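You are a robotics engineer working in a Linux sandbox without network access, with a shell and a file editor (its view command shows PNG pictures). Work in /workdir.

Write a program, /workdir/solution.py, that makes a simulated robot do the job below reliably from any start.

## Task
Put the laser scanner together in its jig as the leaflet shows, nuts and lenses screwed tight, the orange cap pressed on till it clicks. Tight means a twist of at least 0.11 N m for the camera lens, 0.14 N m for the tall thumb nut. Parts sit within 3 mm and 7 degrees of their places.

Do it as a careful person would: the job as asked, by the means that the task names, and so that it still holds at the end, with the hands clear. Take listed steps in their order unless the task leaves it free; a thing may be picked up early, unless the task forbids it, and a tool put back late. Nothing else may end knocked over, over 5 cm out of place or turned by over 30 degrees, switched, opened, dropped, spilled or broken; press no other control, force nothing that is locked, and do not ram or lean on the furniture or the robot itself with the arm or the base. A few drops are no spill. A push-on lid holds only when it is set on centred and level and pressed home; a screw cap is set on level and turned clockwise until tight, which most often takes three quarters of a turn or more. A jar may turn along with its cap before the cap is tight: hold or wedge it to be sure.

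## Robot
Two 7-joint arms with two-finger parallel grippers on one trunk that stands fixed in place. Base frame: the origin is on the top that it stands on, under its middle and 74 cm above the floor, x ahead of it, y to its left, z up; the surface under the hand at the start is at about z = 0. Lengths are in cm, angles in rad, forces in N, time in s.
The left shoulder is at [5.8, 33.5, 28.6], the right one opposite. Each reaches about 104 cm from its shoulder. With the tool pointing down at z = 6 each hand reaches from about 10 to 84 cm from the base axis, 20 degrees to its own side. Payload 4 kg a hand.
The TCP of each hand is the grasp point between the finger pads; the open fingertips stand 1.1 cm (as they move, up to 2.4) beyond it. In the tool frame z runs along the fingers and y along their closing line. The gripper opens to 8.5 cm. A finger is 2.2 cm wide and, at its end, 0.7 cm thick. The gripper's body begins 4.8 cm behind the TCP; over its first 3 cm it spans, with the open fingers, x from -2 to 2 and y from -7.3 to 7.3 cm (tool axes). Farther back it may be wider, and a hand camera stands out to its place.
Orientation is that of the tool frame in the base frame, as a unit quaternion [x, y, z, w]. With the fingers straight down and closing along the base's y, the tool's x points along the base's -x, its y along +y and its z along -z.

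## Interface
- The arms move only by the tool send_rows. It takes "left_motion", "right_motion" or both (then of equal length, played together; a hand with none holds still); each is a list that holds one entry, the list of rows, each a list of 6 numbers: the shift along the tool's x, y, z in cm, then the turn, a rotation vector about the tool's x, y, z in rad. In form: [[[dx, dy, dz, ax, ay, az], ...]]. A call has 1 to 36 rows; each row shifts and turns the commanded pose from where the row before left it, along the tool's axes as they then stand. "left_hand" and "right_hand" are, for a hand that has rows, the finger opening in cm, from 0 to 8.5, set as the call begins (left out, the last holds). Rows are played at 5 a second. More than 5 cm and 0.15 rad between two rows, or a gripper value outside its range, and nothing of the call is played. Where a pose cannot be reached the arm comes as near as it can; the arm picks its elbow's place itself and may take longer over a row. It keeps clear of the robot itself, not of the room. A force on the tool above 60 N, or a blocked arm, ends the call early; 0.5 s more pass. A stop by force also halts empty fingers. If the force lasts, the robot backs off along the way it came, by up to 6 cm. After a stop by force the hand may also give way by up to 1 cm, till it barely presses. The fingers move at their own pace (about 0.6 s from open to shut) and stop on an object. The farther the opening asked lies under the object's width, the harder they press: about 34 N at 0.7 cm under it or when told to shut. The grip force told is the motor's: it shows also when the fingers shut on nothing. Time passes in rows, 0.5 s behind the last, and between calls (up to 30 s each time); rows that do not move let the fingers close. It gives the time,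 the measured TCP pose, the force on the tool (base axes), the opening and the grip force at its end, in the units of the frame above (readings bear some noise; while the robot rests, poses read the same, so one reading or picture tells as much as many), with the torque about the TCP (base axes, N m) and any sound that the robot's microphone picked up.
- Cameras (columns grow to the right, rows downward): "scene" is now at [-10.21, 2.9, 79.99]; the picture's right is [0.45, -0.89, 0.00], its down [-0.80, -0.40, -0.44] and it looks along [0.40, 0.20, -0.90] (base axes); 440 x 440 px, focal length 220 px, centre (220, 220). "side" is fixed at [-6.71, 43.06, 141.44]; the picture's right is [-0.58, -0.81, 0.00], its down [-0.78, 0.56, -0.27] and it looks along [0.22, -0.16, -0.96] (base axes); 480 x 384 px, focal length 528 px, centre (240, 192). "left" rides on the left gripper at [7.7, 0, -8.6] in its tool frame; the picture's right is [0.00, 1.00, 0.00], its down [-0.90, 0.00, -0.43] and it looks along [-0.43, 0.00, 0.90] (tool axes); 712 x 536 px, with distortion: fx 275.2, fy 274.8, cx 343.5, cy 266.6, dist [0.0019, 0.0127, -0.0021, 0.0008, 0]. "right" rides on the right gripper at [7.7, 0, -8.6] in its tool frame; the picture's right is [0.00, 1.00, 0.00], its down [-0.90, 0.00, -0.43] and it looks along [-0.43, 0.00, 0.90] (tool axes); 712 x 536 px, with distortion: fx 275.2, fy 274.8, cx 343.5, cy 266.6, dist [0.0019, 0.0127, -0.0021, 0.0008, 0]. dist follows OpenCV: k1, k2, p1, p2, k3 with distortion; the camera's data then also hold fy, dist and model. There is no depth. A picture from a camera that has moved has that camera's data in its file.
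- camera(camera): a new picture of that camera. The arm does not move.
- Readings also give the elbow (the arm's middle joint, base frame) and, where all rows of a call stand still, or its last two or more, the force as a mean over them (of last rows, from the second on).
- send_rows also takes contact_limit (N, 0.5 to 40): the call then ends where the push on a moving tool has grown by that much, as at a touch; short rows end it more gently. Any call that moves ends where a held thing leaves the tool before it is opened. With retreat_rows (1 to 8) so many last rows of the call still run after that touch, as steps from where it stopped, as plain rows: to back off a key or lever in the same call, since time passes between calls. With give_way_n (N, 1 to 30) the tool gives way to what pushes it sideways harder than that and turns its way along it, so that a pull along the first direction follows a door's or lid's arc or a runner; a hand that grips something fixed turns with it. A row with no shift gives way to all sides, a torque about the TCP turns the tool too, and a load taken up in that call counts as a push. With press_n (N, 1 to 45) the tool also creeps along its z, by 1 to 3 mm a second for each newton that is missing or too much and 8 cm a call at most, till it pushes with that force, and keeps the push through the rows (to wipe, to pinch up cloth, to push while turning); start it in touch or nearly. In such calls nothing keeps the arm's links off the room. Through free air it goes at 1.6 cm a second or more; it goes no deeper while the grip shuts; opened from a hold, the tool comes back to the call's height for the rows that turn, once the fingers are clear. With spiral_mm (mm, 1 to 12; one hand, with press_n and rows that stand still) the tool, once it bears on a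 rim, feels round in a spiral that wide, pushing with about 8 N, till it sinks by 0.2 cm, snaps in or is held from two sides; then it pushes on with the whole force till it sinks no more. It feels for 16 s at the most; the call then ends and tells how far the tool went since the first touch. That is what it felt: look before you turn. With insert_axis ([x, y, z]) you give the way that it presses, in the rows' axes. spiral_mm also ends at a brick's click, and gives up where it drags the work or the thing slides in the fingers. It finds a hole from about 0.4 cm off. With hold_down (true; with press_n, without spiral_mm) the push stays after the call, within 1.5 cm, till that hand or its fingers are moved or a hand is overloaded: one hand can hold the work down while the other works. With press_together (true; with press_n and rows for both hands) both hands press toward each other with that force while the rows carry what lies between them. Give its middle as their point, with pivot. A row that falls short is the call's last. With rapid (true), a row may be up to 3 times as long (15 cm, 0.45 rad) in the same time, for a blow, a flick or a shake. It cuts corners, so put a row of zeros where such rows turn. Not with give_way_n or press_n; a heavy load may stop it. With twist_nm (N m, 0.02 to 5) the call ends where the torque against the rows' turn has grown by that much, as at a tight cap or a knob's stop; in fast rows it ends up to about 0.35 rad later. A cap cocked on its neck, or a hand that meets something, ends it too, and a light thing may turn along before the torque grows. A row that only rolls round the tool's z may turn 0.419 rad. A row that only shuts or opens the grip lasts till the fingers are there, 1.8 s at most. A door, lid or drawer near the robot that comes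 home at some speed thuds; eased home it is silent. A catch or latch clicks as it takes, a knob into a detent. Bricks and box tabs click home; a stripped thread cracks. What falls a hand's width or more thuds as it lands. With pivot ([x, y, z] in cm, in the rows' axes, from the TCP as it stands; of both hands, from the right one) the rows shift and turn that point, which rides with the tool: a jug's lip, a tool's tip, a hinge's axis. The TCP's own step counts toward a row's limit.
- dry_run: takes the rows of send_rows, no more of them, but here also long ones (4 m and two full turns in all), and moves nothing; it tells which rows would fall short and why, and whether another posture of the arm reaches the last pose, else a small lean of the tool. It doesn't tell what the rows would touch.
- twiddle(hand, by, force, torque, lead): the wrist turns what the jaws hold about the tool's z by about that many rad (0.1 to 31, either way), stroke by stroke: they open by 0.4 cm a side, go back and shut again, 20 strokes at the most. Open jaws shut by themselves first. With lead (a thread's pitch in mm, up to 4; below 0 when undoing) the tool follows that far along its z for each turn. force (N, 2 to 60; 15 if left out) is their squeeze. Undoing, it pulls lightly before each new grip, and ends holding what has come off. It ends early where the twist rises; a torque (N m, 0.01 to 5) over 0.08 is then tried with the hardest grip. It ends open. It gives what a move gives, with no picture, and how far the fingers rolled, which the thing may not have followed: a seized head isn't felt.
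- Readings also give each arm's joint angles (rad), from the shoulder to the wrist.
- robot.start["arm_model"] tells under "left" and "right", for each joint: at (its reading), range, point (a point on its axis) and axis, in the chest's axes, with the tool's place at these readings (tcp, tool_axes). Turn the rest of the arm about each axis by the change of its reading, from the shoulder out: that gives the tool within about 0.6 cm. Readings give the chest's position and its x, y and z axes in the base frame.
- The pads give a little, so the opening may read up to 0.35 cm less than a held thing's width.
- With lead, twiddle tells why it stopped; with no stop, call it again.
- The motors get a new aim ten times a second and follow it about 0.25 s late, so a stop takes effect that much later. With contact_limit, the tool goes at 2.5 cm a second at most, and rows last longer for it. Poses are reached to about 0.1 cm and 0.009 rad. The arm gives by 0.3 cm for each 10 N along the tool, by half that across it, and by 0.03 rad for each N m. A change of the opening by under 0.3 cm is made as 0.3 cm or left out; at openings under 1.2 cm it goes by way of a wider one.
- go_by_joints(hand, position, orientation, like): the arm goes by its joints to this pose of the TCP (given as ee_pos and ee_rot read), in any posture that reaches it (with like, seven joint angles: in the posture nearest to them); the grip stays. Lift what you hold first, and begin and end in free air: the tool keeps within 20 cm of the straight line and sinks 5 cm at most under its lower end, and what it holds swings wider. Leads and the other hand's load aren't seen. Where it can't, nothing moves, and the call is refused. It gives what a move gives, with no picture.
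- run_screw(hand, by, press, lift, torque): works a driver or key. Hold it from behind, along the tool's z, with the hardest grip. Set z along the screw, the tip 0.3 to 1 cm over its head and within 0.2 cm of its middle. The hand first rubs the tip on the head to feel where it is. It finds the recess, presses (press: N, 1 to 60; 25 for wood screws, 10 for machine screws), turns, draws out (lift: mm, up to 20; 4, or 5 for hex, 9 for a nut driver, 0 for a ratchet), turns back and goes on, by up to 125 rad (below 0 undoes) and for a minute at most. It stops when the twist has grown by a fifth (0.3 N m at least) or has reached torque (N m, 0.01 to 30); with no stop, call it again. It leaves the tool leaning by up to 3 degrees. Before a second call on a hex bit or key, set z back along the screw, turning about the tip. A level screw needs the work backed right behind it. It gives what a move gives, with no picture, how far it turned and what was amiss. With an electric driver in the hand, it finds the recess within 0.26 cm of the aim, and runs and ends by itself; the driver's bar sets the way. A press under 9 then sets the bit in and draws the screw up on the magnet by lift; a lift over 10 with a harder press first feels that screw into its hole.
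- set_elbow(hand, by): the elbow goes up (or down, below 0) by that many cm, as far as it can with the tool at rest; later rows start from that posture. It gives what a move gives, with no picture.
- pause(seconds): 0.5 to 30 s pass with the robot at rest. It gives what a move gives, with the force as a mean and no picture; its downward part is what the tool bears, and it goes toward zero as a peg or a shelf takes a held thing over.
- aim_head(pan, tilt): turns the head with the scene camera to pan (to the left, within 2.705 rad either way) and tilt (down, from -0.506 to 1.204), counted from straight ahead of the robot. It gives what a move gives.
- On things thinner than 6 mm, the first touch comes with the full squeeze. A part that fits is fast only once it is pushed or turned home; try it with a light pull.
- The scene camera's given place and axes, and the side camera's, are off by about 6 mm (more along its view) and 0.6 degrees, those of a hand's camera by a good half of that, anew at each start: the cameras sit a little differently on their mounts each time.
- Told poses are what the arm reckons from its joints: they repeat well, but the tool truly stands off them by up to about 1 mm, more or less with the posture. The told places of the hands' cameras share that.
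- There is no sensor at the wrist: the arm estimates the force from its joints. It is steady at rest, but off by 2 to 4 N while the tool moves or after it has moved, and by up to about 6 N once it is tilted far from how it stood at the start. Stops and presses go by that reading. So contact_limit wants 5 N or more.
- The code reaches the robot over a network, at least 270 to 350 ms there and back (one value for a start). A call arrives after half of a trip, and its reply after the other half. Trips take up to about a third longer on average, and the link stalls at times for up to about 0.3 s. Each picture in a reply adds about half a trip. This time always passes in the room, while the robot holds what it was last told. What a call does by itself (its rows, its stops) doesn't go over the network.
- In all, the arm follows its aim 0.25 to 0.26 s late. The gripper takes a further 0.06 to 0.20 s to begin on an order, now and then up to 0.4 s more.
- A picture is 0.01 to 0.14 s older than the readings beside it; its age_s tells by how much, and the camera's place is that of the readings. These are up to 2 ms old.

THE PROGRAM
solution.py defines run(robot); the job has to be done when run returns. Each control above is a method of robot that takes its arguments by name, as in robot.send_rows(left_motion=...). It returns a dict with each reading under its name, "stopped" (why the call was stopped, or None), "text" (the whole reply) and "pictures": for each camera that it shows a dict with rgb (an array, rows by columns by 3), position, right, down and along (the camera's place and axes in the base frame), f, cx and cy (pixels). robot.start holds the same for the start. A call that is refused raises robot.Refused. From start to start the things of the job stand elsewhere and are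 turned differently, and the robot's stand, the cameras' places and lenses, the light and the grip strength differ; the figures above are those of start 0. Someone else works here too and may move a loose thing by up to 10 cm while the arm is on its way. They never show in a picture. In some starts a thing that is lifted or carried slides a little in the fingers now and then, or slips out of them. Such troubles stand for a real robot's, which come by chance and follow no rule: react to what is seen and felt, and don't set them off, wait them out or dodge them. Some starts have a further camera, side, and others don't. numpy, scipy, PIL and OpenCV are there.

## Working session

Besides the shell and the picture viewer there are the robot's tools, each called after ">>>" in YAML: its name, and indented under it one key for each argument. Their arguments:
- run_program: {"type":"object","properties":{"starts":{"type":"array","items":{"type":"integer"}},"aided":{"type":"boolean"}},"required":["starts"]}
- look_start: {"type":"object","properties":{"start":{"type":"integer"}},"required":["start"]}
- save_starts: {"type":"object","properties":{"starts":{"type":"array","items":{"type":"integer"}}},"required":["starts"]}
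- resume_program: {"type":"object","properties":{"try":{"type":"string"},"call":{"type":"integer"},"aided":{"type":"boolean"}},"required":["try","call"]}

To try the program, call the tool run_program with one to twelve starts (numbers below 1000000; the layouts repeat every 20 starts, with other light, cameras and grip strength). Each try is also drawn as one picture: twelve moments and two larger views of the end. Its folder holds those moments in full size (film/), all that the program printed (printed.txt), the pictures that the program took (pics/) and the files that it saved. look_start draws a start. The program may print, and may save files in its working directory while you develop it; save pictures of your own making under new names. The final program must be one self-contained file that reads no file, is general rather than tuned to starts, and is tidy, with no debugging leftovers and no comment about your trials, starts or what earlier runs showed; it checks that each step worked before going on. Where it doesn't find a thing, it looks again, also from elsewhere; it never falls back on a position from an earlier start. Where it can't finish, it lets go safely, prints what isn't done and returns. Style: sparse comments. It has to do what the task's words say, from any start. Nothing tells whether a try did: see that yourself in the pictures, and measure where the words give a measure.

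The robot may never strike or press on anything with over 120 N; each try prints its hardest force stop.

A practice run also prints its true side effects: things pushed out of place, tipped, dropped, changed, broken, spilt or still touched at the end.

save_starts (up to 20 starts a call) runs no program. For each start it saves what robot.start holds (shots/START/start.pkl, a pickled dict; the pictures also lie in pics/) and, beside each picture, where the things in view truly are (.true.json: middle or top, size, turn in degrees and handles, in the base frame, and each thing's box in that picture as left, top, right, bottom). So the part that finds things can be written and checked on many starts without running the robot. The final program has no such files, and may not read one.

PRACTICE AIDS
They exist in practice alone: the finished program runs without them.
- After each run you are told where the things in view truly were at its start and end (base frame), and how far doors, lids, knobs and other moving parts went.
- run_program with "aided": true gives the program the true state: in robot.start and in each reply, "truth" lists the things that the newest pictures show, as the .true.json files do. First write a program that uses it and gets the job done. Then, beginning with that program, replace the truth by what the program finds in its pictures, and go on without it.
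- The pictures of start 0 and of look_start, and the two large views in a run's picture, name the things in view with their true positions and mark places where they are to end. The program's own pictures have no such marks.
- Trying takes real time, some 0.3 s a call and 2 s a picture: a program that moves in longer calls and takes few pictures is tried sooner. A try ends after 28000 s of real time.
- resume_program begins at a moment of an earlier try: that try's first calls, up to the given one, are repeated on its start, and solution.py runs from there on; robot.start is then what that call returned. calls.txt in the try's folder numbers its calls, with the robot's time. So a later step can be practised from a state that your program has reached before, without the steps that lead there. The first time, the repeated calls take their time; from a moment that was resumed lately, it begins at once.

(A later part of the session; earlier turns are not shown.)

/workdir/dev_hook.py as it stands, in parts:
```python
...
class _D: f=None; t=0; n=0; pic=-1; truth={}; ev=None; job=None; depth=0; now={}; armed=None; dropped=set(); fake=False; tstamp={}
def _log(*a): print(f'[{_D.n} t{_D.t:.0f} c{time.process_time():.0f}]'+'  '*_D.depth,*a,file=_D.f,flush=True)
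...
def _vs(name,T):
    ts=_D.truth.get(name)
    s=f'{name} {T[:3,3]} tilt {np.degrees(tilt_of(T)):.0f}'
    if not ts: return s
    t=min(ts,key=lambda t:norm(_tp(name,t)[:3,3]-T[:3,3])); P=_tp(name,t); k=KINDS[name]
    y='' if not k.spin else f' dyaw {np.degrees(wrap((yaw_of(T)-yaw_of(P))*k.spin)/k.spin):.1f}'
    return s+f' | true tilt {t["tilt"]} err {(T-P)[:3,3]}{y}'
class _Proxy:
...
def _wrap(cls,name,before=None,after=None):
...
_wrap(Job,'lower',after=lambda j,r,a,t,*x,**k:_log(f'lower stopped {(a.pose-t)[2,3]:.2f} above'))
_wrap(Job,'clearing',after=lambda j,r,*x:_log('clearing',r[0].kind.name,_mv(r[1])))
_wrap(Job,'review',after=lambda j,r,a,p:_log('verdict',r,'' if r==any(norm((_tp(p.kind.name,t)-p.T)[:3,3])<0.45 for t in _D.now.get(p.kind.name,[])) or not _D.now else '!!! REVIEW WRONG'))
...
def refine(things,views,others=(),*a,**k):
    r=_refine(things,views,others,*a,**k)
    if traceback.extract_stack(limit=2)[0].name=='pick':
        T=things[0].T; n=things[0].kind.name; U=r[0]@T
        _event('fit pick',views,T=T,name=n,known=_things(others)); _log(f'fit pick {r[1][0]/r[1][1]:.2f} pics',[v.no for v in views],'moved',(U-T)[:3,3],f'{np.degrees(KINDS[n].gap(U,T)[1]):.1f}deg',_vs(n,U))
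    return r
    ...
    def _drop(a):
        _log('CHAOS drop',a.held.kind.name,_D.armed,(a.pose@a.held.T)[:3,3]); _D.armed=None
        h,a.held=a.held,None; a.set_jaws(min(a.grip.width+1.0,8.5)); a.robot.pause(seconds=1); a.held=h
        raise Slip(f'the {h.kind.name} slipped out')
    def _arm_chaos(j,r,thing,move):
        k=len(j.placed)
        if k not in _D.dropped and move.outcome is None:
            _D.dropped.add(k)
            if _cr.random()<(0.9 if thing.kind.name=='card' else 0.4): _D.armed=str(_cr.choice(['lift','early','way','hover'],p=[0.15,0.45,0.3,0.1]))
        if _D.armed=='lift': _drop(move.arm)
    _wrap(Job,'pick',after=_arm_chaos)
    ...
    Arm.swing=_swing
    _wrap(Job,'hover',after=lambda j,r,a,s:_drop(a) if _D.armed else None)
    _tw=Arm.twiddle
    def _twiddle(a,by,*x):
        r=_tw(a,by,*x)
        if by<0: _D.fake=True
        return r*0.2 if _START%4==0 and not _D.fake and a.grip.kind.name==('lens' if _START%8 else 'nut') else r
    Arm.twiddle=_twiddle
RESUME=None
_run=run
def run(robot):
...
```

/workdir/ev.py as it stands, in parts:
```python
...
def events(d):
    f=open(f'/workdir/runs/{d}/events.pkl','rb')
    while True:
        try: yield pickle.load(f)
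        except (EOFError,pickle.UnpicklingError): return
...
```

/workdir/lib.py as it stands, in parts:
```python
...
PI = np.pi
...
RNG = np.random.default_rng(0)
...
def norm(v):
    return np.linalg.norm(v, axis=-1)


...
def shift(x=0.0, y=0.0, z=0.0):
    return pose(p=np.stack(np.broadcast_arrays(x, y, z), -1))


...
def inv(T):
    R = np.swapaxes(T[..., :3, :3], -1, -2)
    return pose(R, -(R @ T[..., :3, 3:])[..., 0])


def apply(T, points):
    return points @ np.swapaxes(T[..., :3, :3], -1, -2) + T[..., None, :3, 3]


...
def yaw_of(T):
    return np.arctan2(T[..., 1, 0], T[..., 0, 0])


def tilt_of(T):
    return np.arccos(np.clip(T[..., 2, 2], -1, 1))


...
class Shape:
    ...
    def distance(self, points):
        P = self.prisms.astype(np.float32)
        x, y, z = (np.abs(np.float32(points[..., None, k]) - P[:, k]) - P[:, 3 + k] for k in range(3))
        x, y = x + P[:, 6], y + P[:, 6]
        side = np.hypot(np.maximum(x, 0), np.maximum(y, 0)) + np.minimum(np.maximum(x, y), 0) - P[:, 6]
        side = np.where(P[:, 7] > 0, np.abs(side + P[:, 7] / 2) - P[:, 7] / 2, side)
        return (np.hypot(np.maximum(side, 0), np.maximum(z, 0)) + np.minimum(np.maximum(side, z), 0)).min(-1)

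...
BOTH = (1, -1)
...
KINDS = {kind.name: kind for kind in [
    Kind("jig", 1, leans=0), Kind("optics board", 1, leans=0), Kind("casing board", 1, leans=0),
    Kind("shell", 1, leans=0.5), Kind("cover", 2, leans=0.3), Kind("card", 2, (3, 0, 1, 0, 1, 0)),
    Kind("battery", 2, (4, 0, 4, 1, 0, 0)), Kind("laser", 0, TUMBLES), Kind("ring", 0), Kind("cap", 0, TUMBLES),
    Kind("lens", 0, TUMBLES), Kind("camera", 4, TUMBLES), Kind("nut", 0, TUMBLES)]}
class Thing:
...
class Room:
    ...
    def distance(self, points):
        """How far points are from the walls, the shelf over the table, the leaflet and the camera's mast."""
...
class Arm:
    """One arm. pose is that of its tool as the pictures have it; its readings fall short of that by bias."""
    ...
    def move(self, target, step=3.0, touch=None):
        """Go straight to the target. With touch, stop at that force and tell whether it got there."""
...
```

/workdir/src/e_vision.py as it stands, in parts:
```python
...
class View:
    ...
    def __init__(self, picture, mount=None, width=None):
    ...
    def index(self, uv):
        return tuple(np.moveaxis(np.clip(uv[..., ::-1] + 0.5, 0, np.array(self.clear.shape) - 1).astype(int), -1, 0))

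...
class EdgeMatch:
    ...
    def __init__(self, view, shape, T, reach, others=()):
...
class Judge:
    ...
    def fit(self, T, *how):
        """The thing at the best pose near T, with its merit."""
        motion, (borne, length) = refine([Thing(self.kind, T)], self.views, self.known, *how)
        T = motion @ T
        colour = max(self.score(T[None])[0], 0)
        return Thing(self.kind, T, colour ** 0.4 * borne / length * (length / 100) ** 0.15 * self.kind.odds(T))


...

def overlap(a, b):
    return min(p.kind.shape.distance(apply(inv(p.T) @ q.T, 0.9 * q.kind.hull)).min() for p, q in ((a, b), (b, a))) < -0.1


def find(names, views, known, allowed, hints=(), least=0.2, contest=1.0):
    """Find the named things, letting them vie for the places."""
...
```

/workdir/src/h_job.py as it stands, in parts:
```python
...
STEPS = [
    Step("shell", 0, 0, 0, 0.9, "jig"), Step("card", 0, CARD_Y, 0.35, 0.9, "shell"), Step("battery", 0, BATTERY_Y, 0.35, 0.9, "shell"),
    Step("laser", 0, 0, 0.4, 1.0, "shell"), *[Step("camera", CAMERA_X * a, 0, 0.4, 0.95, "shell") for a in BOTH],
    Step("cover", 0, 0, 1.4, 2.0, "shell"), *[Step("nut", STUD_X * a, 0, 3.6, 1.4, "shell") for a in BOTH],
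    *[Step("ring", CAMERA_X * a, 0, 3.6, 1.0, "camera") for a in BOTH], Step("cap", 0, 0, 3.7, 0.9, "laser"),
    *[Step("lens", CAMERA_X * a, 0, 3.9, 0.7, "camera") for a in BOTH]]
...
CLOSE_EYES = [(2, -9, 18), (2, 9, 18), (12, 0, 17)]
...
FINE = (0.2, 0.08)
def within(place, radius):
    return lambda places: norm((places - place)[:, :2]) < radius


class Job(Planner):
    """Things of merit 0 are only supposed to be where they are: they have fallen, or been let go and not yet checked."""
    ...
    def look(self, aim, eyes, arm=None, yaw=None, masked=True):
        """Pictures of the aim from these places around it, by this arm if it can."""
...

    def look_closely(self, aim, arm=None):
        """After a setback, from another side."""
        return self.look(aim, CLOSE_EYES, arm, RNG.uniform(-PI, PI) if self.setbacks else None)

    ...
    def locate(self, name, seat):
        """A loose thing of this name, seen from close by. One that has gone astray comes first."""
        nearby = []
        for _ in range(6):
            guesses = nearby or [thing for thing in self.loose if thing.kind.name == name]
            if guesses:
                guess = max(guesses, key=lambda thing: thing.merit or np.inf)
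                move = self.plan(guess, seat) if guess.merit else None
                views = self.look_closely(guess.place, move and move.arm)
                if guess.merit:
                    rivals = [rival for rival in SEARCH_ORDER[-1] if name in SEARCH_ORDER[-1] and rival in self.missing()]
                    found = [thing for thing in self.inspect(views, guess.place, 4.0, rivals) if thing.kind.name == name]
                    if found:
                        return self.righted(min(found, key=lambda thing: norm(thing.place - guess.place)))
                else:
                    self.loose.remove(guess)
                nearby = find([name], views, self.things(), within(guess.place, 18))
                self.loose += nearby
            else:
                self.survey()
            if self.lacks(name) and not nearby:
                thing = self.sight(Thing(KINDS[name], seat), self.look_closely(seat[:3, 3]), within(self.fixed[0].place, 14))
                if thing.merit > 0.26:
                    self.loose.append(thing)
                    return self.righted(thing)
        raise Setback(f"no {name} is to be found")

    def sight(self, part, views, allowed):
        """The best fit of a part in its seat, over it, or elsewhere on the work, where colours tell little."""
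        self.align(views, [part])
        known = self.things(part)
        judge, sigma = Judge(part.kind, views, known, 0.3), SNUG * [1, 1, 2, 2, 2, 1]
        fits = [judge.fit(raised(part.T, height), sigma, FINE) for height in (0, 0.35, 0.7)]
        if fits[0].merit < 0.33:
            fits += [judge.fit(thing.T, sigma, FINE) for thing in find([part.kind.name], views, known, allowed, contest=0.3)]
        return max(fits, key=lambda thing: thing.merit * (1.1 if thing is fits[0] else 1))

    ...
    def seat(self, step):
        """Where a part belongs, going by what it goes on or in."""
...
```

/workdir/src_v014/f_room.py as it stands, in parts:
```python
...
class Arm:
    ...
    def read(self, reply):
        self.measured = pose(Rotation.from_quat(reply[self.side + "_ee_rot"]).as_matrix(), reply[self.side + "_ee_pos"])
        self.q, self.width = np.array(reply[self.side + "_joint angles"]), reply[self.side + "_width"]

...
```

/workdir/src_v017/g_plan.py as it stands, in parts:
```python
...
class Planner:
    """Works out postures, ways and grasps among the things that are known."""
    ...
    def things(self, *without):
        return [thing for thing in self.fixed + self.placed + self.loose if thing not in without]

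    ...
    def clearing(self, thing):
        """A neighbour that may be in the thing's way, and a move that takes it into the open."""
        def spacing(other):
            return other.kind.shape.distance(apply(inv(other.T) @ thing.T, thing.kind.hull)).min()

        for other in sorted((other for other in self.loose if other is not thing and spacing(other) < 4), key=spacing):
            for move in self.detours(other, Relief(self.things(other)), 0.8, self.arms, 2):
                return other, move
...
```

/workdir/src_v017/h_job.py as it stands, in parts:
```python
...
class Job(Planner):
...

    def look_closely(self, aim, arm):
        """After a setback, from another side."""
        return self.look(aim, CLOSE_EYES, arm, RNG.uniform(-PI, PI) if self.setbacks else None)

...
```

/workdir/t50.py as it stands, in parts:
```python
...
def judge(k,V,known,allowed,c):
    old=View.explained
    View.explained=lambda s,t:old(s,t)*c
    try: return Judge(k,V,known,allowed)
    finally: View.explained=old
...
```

View /workdir/v/g.png

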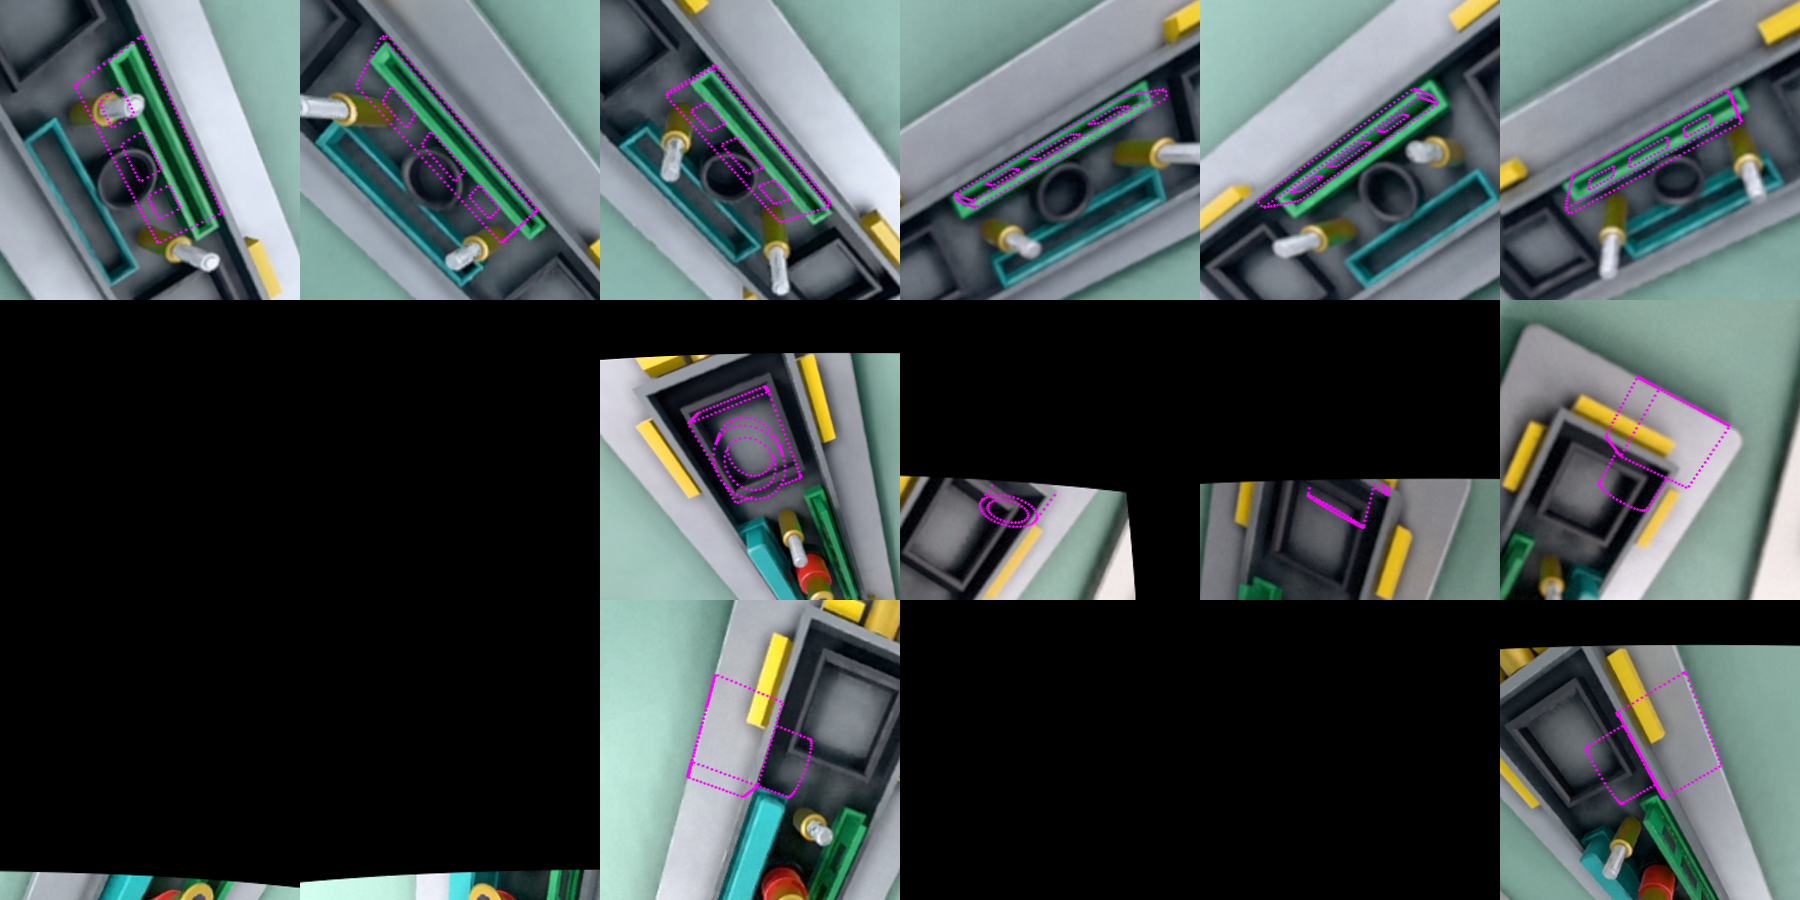

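```bash
cd /workdir && python - <<'E'
def sub(f,a,b,n=1):
    s=open(f).read(); assert s.count(a)==n,(f,a,s.count(a)); open(f,'w').write(s.replace(a,b))
f='src/e_vision.py'
sub(f,'''def overlap(a, b):
    return min(p.kind.shape.distance(apply(inv(p.T) @ q.T, 0.9 * q.kind.hull)).min() for p, q in ((a, b), (b, a))) < -0.1
''','''def spacing(a, b, scale=1.0):
    """The least distance between two things; below 0 they run into each other."""
    return min(p.kind.shape.distance(apply(inv(p.T) @ q.T, scale * q.kind.hull)).min() for p, q in ((a, b), (b, a)))


def overlap(a, b):
    return spacing(a, b, 0.9) < -0.1
''')
f='src/g_plan.py'
sub(f,'''        def spacing(other):
            return other.kind.shape.distance(apply(inv(other.T) @ thing.T, thing.kind.hull)).min()

        for other in sorted((other for other in self.loose if other is not thing and spacing(other) < 4), key=spacing):
''','''        gaps = {other: spacing(thing, other) for other in self.loose if other is not thing}
        for other in sorted((other for other in gaps if gaps[other] < 4), key=gaps.get):
''')
f='src/h_job.py'
sub(f,'''        if fits[0].merit < 0.33:
            fits += [judge.fit(thing.T, sigma, FINE) for thing in find([part.kind.name], views, known, allowed, contest=0.3)]
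''','''        for thing in find([part.kind.name], views, known, allowed, contest=0.3) if fits[0].merit < 0.33 else ():
            fits.append(judge.fit(thing.T, sigma, FINE))
            fits[-1].merit *= 0.6 if min(spacing(thing, other) for other in known) < -0.25 else 1
''')
sub(f,'''                thing = self.sight(Thing(KINDS[name], seat), self.look_closely(seat[:3, 3]), within(self.fixed[0].place, 14))
                if thing.merit > 0.26:
''','''                jig, side = self.fixed[0], RNG.choice(BOTH) * RNG.uniform(1.2, 1.9)
                views = self.look((jig.place + seat[:3, 3]) / 2, CLOSE_EYES, yaw=yaw_of(jig.T) + side)
                thing = self.sight(Thing(KINDS[name], seat), views, within(jig.place, 14))
                if thing.merit > 0.27:
''')
sub(f,"def look_closely(self, aim, arm=None):","def look_closely(self, aim, arm):")
E
grep -n "spacing" src/*.py | grep -v "c_shapes" | cut -c1-150; python build.py dev_hook.py;  cat > t54.py <<'E'
from ev import *
for d,lo,name in (('017_start100',501,'nut'),('017_start106',409,'nut'),('017_start101',252,'battery'),('017_start113',602,'nut')):
    e=next(e for e in events(d) if e['what']=='find' and e['n']>lo); V=views(d,e)
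    j=Job.__new__(Job); Planner.__init__(j,[]); j.fixed,j.placed,j.loose=(things(e[x]) for x in('fixed','placed','loose'))
    step=STEPS[len(j.placed)]; seat=j.seat(step)
    ts=[t for t in e['now'][name] if all(norm(np.array(t['centre'])-p.place)>1 for p in j.things())]
    for _ in range(3):
        t=j.sight(Thing(KINDS[name],seat),V,within(j.fixed[0].place,14)); print(d,'%.2f'%t.merit,t.place-ts[0]['centre'],'tilt %.0f'%np.degrees(tilt_of(t.T)))
E
python t54.py
```

```text
src/e_vision.py:137:        self.length = np.minimum(norm(tangent[index]) * 100 * shape.spacing / 3, 1)
src/e_vision.py:395:def spacing(a, b, scale=1.0):
src/e_vision.py:401:    return spacing(a, b, 0.9) < -0.1
src/f_room.py:81:        points, spacing = (fine, 0.45) if number in (0, 1, 4, 5) else (coarse, 1.1)
src/f_room.py:83:            for y, z in np.linspace(a, b, int(norm(b - a) / spacing) + 1, endpoint=False):
src/f_room.py:84:                points += [(x, y, z) for x in np.linspace(x0, x1, int((x1 - x0) / spacing) + 2)]
src/g_plan.py:305:        gaps = {other: spacing(thing, other) for other in self.loose if other is not thing}
src/h_job.py:227:            fits[-1].merit *= 0.6 if min(spacing(thing, other) for other in known) < -0.25 else 1
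017_start100 0.48 [ 0.03  0.13 -0.05] tilt 1
017_start100 0.48 [ 0.03  0.13 -0.05] tilt 1
017_start100 0.48 [ 0.03  0.13 -0.05] tilt 1
017_start106 0.46 [ 0.12  0.11 -0.1 ] tilt 1
017_start106 0.46 [ 0.12  0.11 -0.1 ] tilt 1
017_start106 0.46 [ 0.12  0.11 -0.1 ] tilt 1
017_start101 0.57 [-0.09  0.14 -0.22] tilt 2
017_start101 0.57 [-0.09  0.14 -0.22] tilt 2
017_start101 0.57 [-0.09  0.14 -0.22] tilt 2
017_start113 0.57 [-0.    0.07 -0.09] tilt 1
017_start113 0.58 [-0.    0.07 -0.09] tilt 1
017_start113 0.57 [-0.    0.07 -0.09] tilt 1
```

```bash
cd /workdir && sed -i 's/def spacing(a, b/def separation(a, b/; s/return spacing(a, b, 0.9)/return separation(a, b, 0.9)/' src/e_vision.py && sed -i 's/spacing(thing, other)/separation(thing, other)/' src/g_plan.py src/h_job.py && python - <<'E'
def sub(f,a,b,n=1):
    s=open(f).read(); assert s.count(a)==n,(f,a,s.count(a)); open(f,'w').write(s.replace(a,b))
f='dev_hook.py'
sub(f,"""        if _D.armed=='lift'""","""            if _START>=200: _D.armed=str(_cr.choice(['hover','near','way'],p=[0.4,0.5,0.1])) if _cr.random()<0.35 else None
        if _D.armed=='lift'""")
sub(f,"""    _wrap(Job,'hover',after=lambda j,r,a,s:_drop(a) if _D.armed else None)
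""","""    def _hovered(j,r,a,s):
        if _D.armed=='near':
            w=_cr.uniform(0,2*PI); d=_cr.uniform(0.2,3.5); a.move(shift(d*np.cos(w),d*np.sin(w),2)@a.pose)
        if _D.armed: _drop(a)
    _wrap(Job,'hover',after=_hovered)
""")
s=open(f).read(); a=s.index("        r=_tw(a,by,*x)"); b=s.index("    Arm.twiddle=_twiddle")
s=s[:a]+"""        if by<0: _D.fake=True
        if _START%4==0 and not _D.fake and a.grip.kind.name==('lens' if _START%8 else 'nut') and by>3:
            _tw(a,0.7,*x); a.stopped='fake torque asked'; return 0.7
        return _tw(a,by,*x)
"""+s[b:]
s=s.replace("CAP=5","CAP=6")
s=s.replace("_wrap(Job,'clearing'","_wrap(Job,'sight',after=lambda j,r,*x:_log(f'sight {r.merit:.2f}',_vs(r.kind.name,r.T)))\n_wrap(Job,'clearing'")
s=s.replace("""    if traceback.extract_stack(limit=2)[0].name=='pick':""","""    if traceback.extract_stack(limit=2)[0].name=='find_jig': _log('jig support',r[1])
    if traceback.extract_stack(limit=2)[0].name=='pick':""")
open(f,'w').write(s)
E
python build.py dev_hook.py; cat mock.py | head -70
```

```text
import sys,time,pickle,glob,traceback
import numpy as np
import lib
from lib import *
from data import NAMES
np.set_printoptions(precision=2,suppress=True,linewidth=170)
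class Mock:
    class Refused(Exception): pass
    def __init__(s,k):
        s.start=pickle.load(open(f'/workdir/shots/{k}/start.pkl','rb'))
        s.q={h:np.array(s.start[h+'_joint angles']) for h in SIDES}; s.w={h:8.5 for h in SIDES}
        s.T={h:pose(Rotation.from_quat(s.start[h+'_ee_rot']).as_matrix(),s.start[h+'_ee_pos']) for h in SIDES}
        s.t=0; s.calls=0; s.pics=0; s.obj=0; s.trace=[]
    def reply(s,**k):
        s.calls+=1; s.t+=0.9
        r={'stopped':None,'text':'','time_s':s.t}
        for h in SIDES:
            r[h+'_ee_pos']=s.T[h][:3,3].tolist(); r[h+'_ee_rot']=Rotation.from_matrix(s.T[h][:3,:3]).as_quat().tolist(); r[h+'_joint angles']=s.q[h].tolist(); r[h+'_width']=s.w[h]
        r.update(k); return r
    def send_rows(s,**k):
        for h in SIDES:
            if h+'_motion' in k:
                rows=np.array(k[h+'_motion'][0]); assert len(rows)<=36
                assert norm(rows[:,:3]).max()<=5 and norm(rows[:,3:]).max()<=0.15
                path=[]
                for r in rows: s.T[h]=s.T[h]@pose(rotation(r[3:]),r[:3]); path.append(s.T[h])
                Q=follow(h,s.q[h],path); s.q[h]=Q[-1]; s.t+=0.2*len(rows)
                if (np.abs(Q)>JOINT_LIMITS+0.01).any(): print('   LIMIT',h,Q[np.argmin(slack(Q))])
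                if h+'_hand' in k: s.w[h]=k[h+'_hand'] or s.obj
        return s.reply()
    def go_by_joints(s,hand,position,orientation,like):
        s.t+=0.7+3*np.abs(np.array(like)-s.q[hand]).max()
        s.T[hand]=pose(Rotation.from_quat(orientation).as_matrix(),position); s.q[hand]=follow(hand,np.array(like),[s.T[hand]])[-1]
        return s.reply()
    def twiddle(s,hand,by,**k):
        s.t+=4*by; s.turned=getattr(s,'turned',0)+by
        return s.reply(**{'fingers rolled':by if s.turned<30 else 0,'stopped':None if s.turned<30 else 'torque asked'})
class FakeJudge:
    def __init__(s,kind,*a,**k): s.kind=kind
    def fit(s,T,*a): return Thing(s.kind,T,1)
    def score(s,T,*a): return np.ones(len(T))
class Dry(Job):
    def picture(s,arm,masked=True): s.robot.pics+=1; s.robot.t+=0.6; return None
    def align(s,*a): return 0
    def inspect(s,views,place,radius,names):
        if not views: print('   NO VIEW of',place)
        return [t for t in s.loose if norm((t.place-place)[:2])<radius]
    def lower(s,arm,target,entry): arm.move(target); return 0
    def pick(s,thing,move):
        s.robot.obj=move.grip.width; s.robot.turned=0
        R=move.pick.tool
        print(f'  {thing.kind.name:8s} tilt {np.degrees(tilt_of(thing.T)):.0f} at',thing.place,move.arm.side,f'w{move.grip.width} play {move.play} cost {move.cost:.1f} lean {np.degrees(PI-tilt_of(R)):.0f}','-> seat' if move.outcome is None else f'-> table {move.outcome.tool[:3,3]} lean {np.degrees(PI-tilt_of(move.outcome.tool)):.0f} tilt {np.degrees(tilt_of(move.outcome.tool@inv(move.hold))):.0f}',f't{s.robot.t:.0f} cpu{time.process_time()-s.t0:.0f}',flush=True) if VERBOSE or move.outcome is not None or move.cost>5 else None
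        super().pick(thing,move)
    def click(s,*a): return True
    def recover(s,e): print('   SETBACK',e); raise e
lib.Judge=FakeJudge; lib.refine=lambda *a,**k:(np.eye(4),(1,1))
VERBOSE=len(sys.argv)>2
def room_of(k):
    d=glob.glob(f'/workdir/runs/00[789]_start{k}')[0]; D=pickle.load(open(d+'/shots.pkl','rb'))
    r=Room.__new__(Room); r.far,r.right,r.left=D['table']; r.bare=np.ones((len(Room.XS),len(Room.YS)),bool)
    lf=[t for tr in [D['truth']]+[x['truth'] for x in D['shots']] for t in tr if 'leaflet' in t['name']]
    r.leaflet=np.array([lf[0]['centre'][0]-9.6,lf[0]['centre'][1],0]) if lf else np.array([r.far-21,20,0.])
    return r
def dry(k):
    print('layout',k); rb=Mock(k); j=Dry(rb); j.t0=time.process_time(); j.room=room_of(k)
    for a in j.arms: a.parking=j.parking(a)
    try:
        for arm in j.arms: j.park(arm)
        n=len(j.sweep())
        for name,T,m in pickle.load(open(f'/workdir/cache/found{k}.pkl','rb')):
```

```bash
cd /workdir && sed -i 's/    def click(s,\*a): return True/    def click(s,*a): return True\n    def sight(s,p,*a): return Thing(p.kind,p.T,1)/' mock.py && timeout 500 python mock.py "[3,15]" 2>&1 | tail -22 | cut -c1-170; python -m pyflakes lib.py 2>/dev/null | head
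```

```text
layout 3
  sweep 9 t68 park [14. 56. 22.] [ 14. -68.  22.]
  lens     tilt 90 at [ 21.35 -37.29   1.4 ] right w2.8 play 1.4 cost 4.6 lean 47 -> table [43.67  2.45  3.09] lean 45 tilt 0 t1516 cpu22
  end t1823 calls 378 pics 110 cpu 23
layout 15
  sweep 9 t68 park [14. 64. 22.] [ 14. -68.  22.]
  laser    tilt 90 at [ 52.38 -16.25   0.9 ] left w1.8 play 1.4 cost 4.1 lean 8 -> table [43.4   9.3   3.03] lean 8 tilt 90 t253 cpu10
  laser    tilt 90 at [44.08  8.09  0.9 ] left w1.8 play 1.4 cost 4.2 lean 30 -> table [38.6  65.89  2.68] lean 60 tilt 0 t289 cpu13
  nut      tilt 78 at [ 53.59 -19.68   0.92] right w2.2 play 1.4 cost 3.7 lean 18 -> table [41.93  6.7   2.69] lean 60 tilt 0 t832 cpu24
  end t1866 calls 399 pics 118 cpu 32
```

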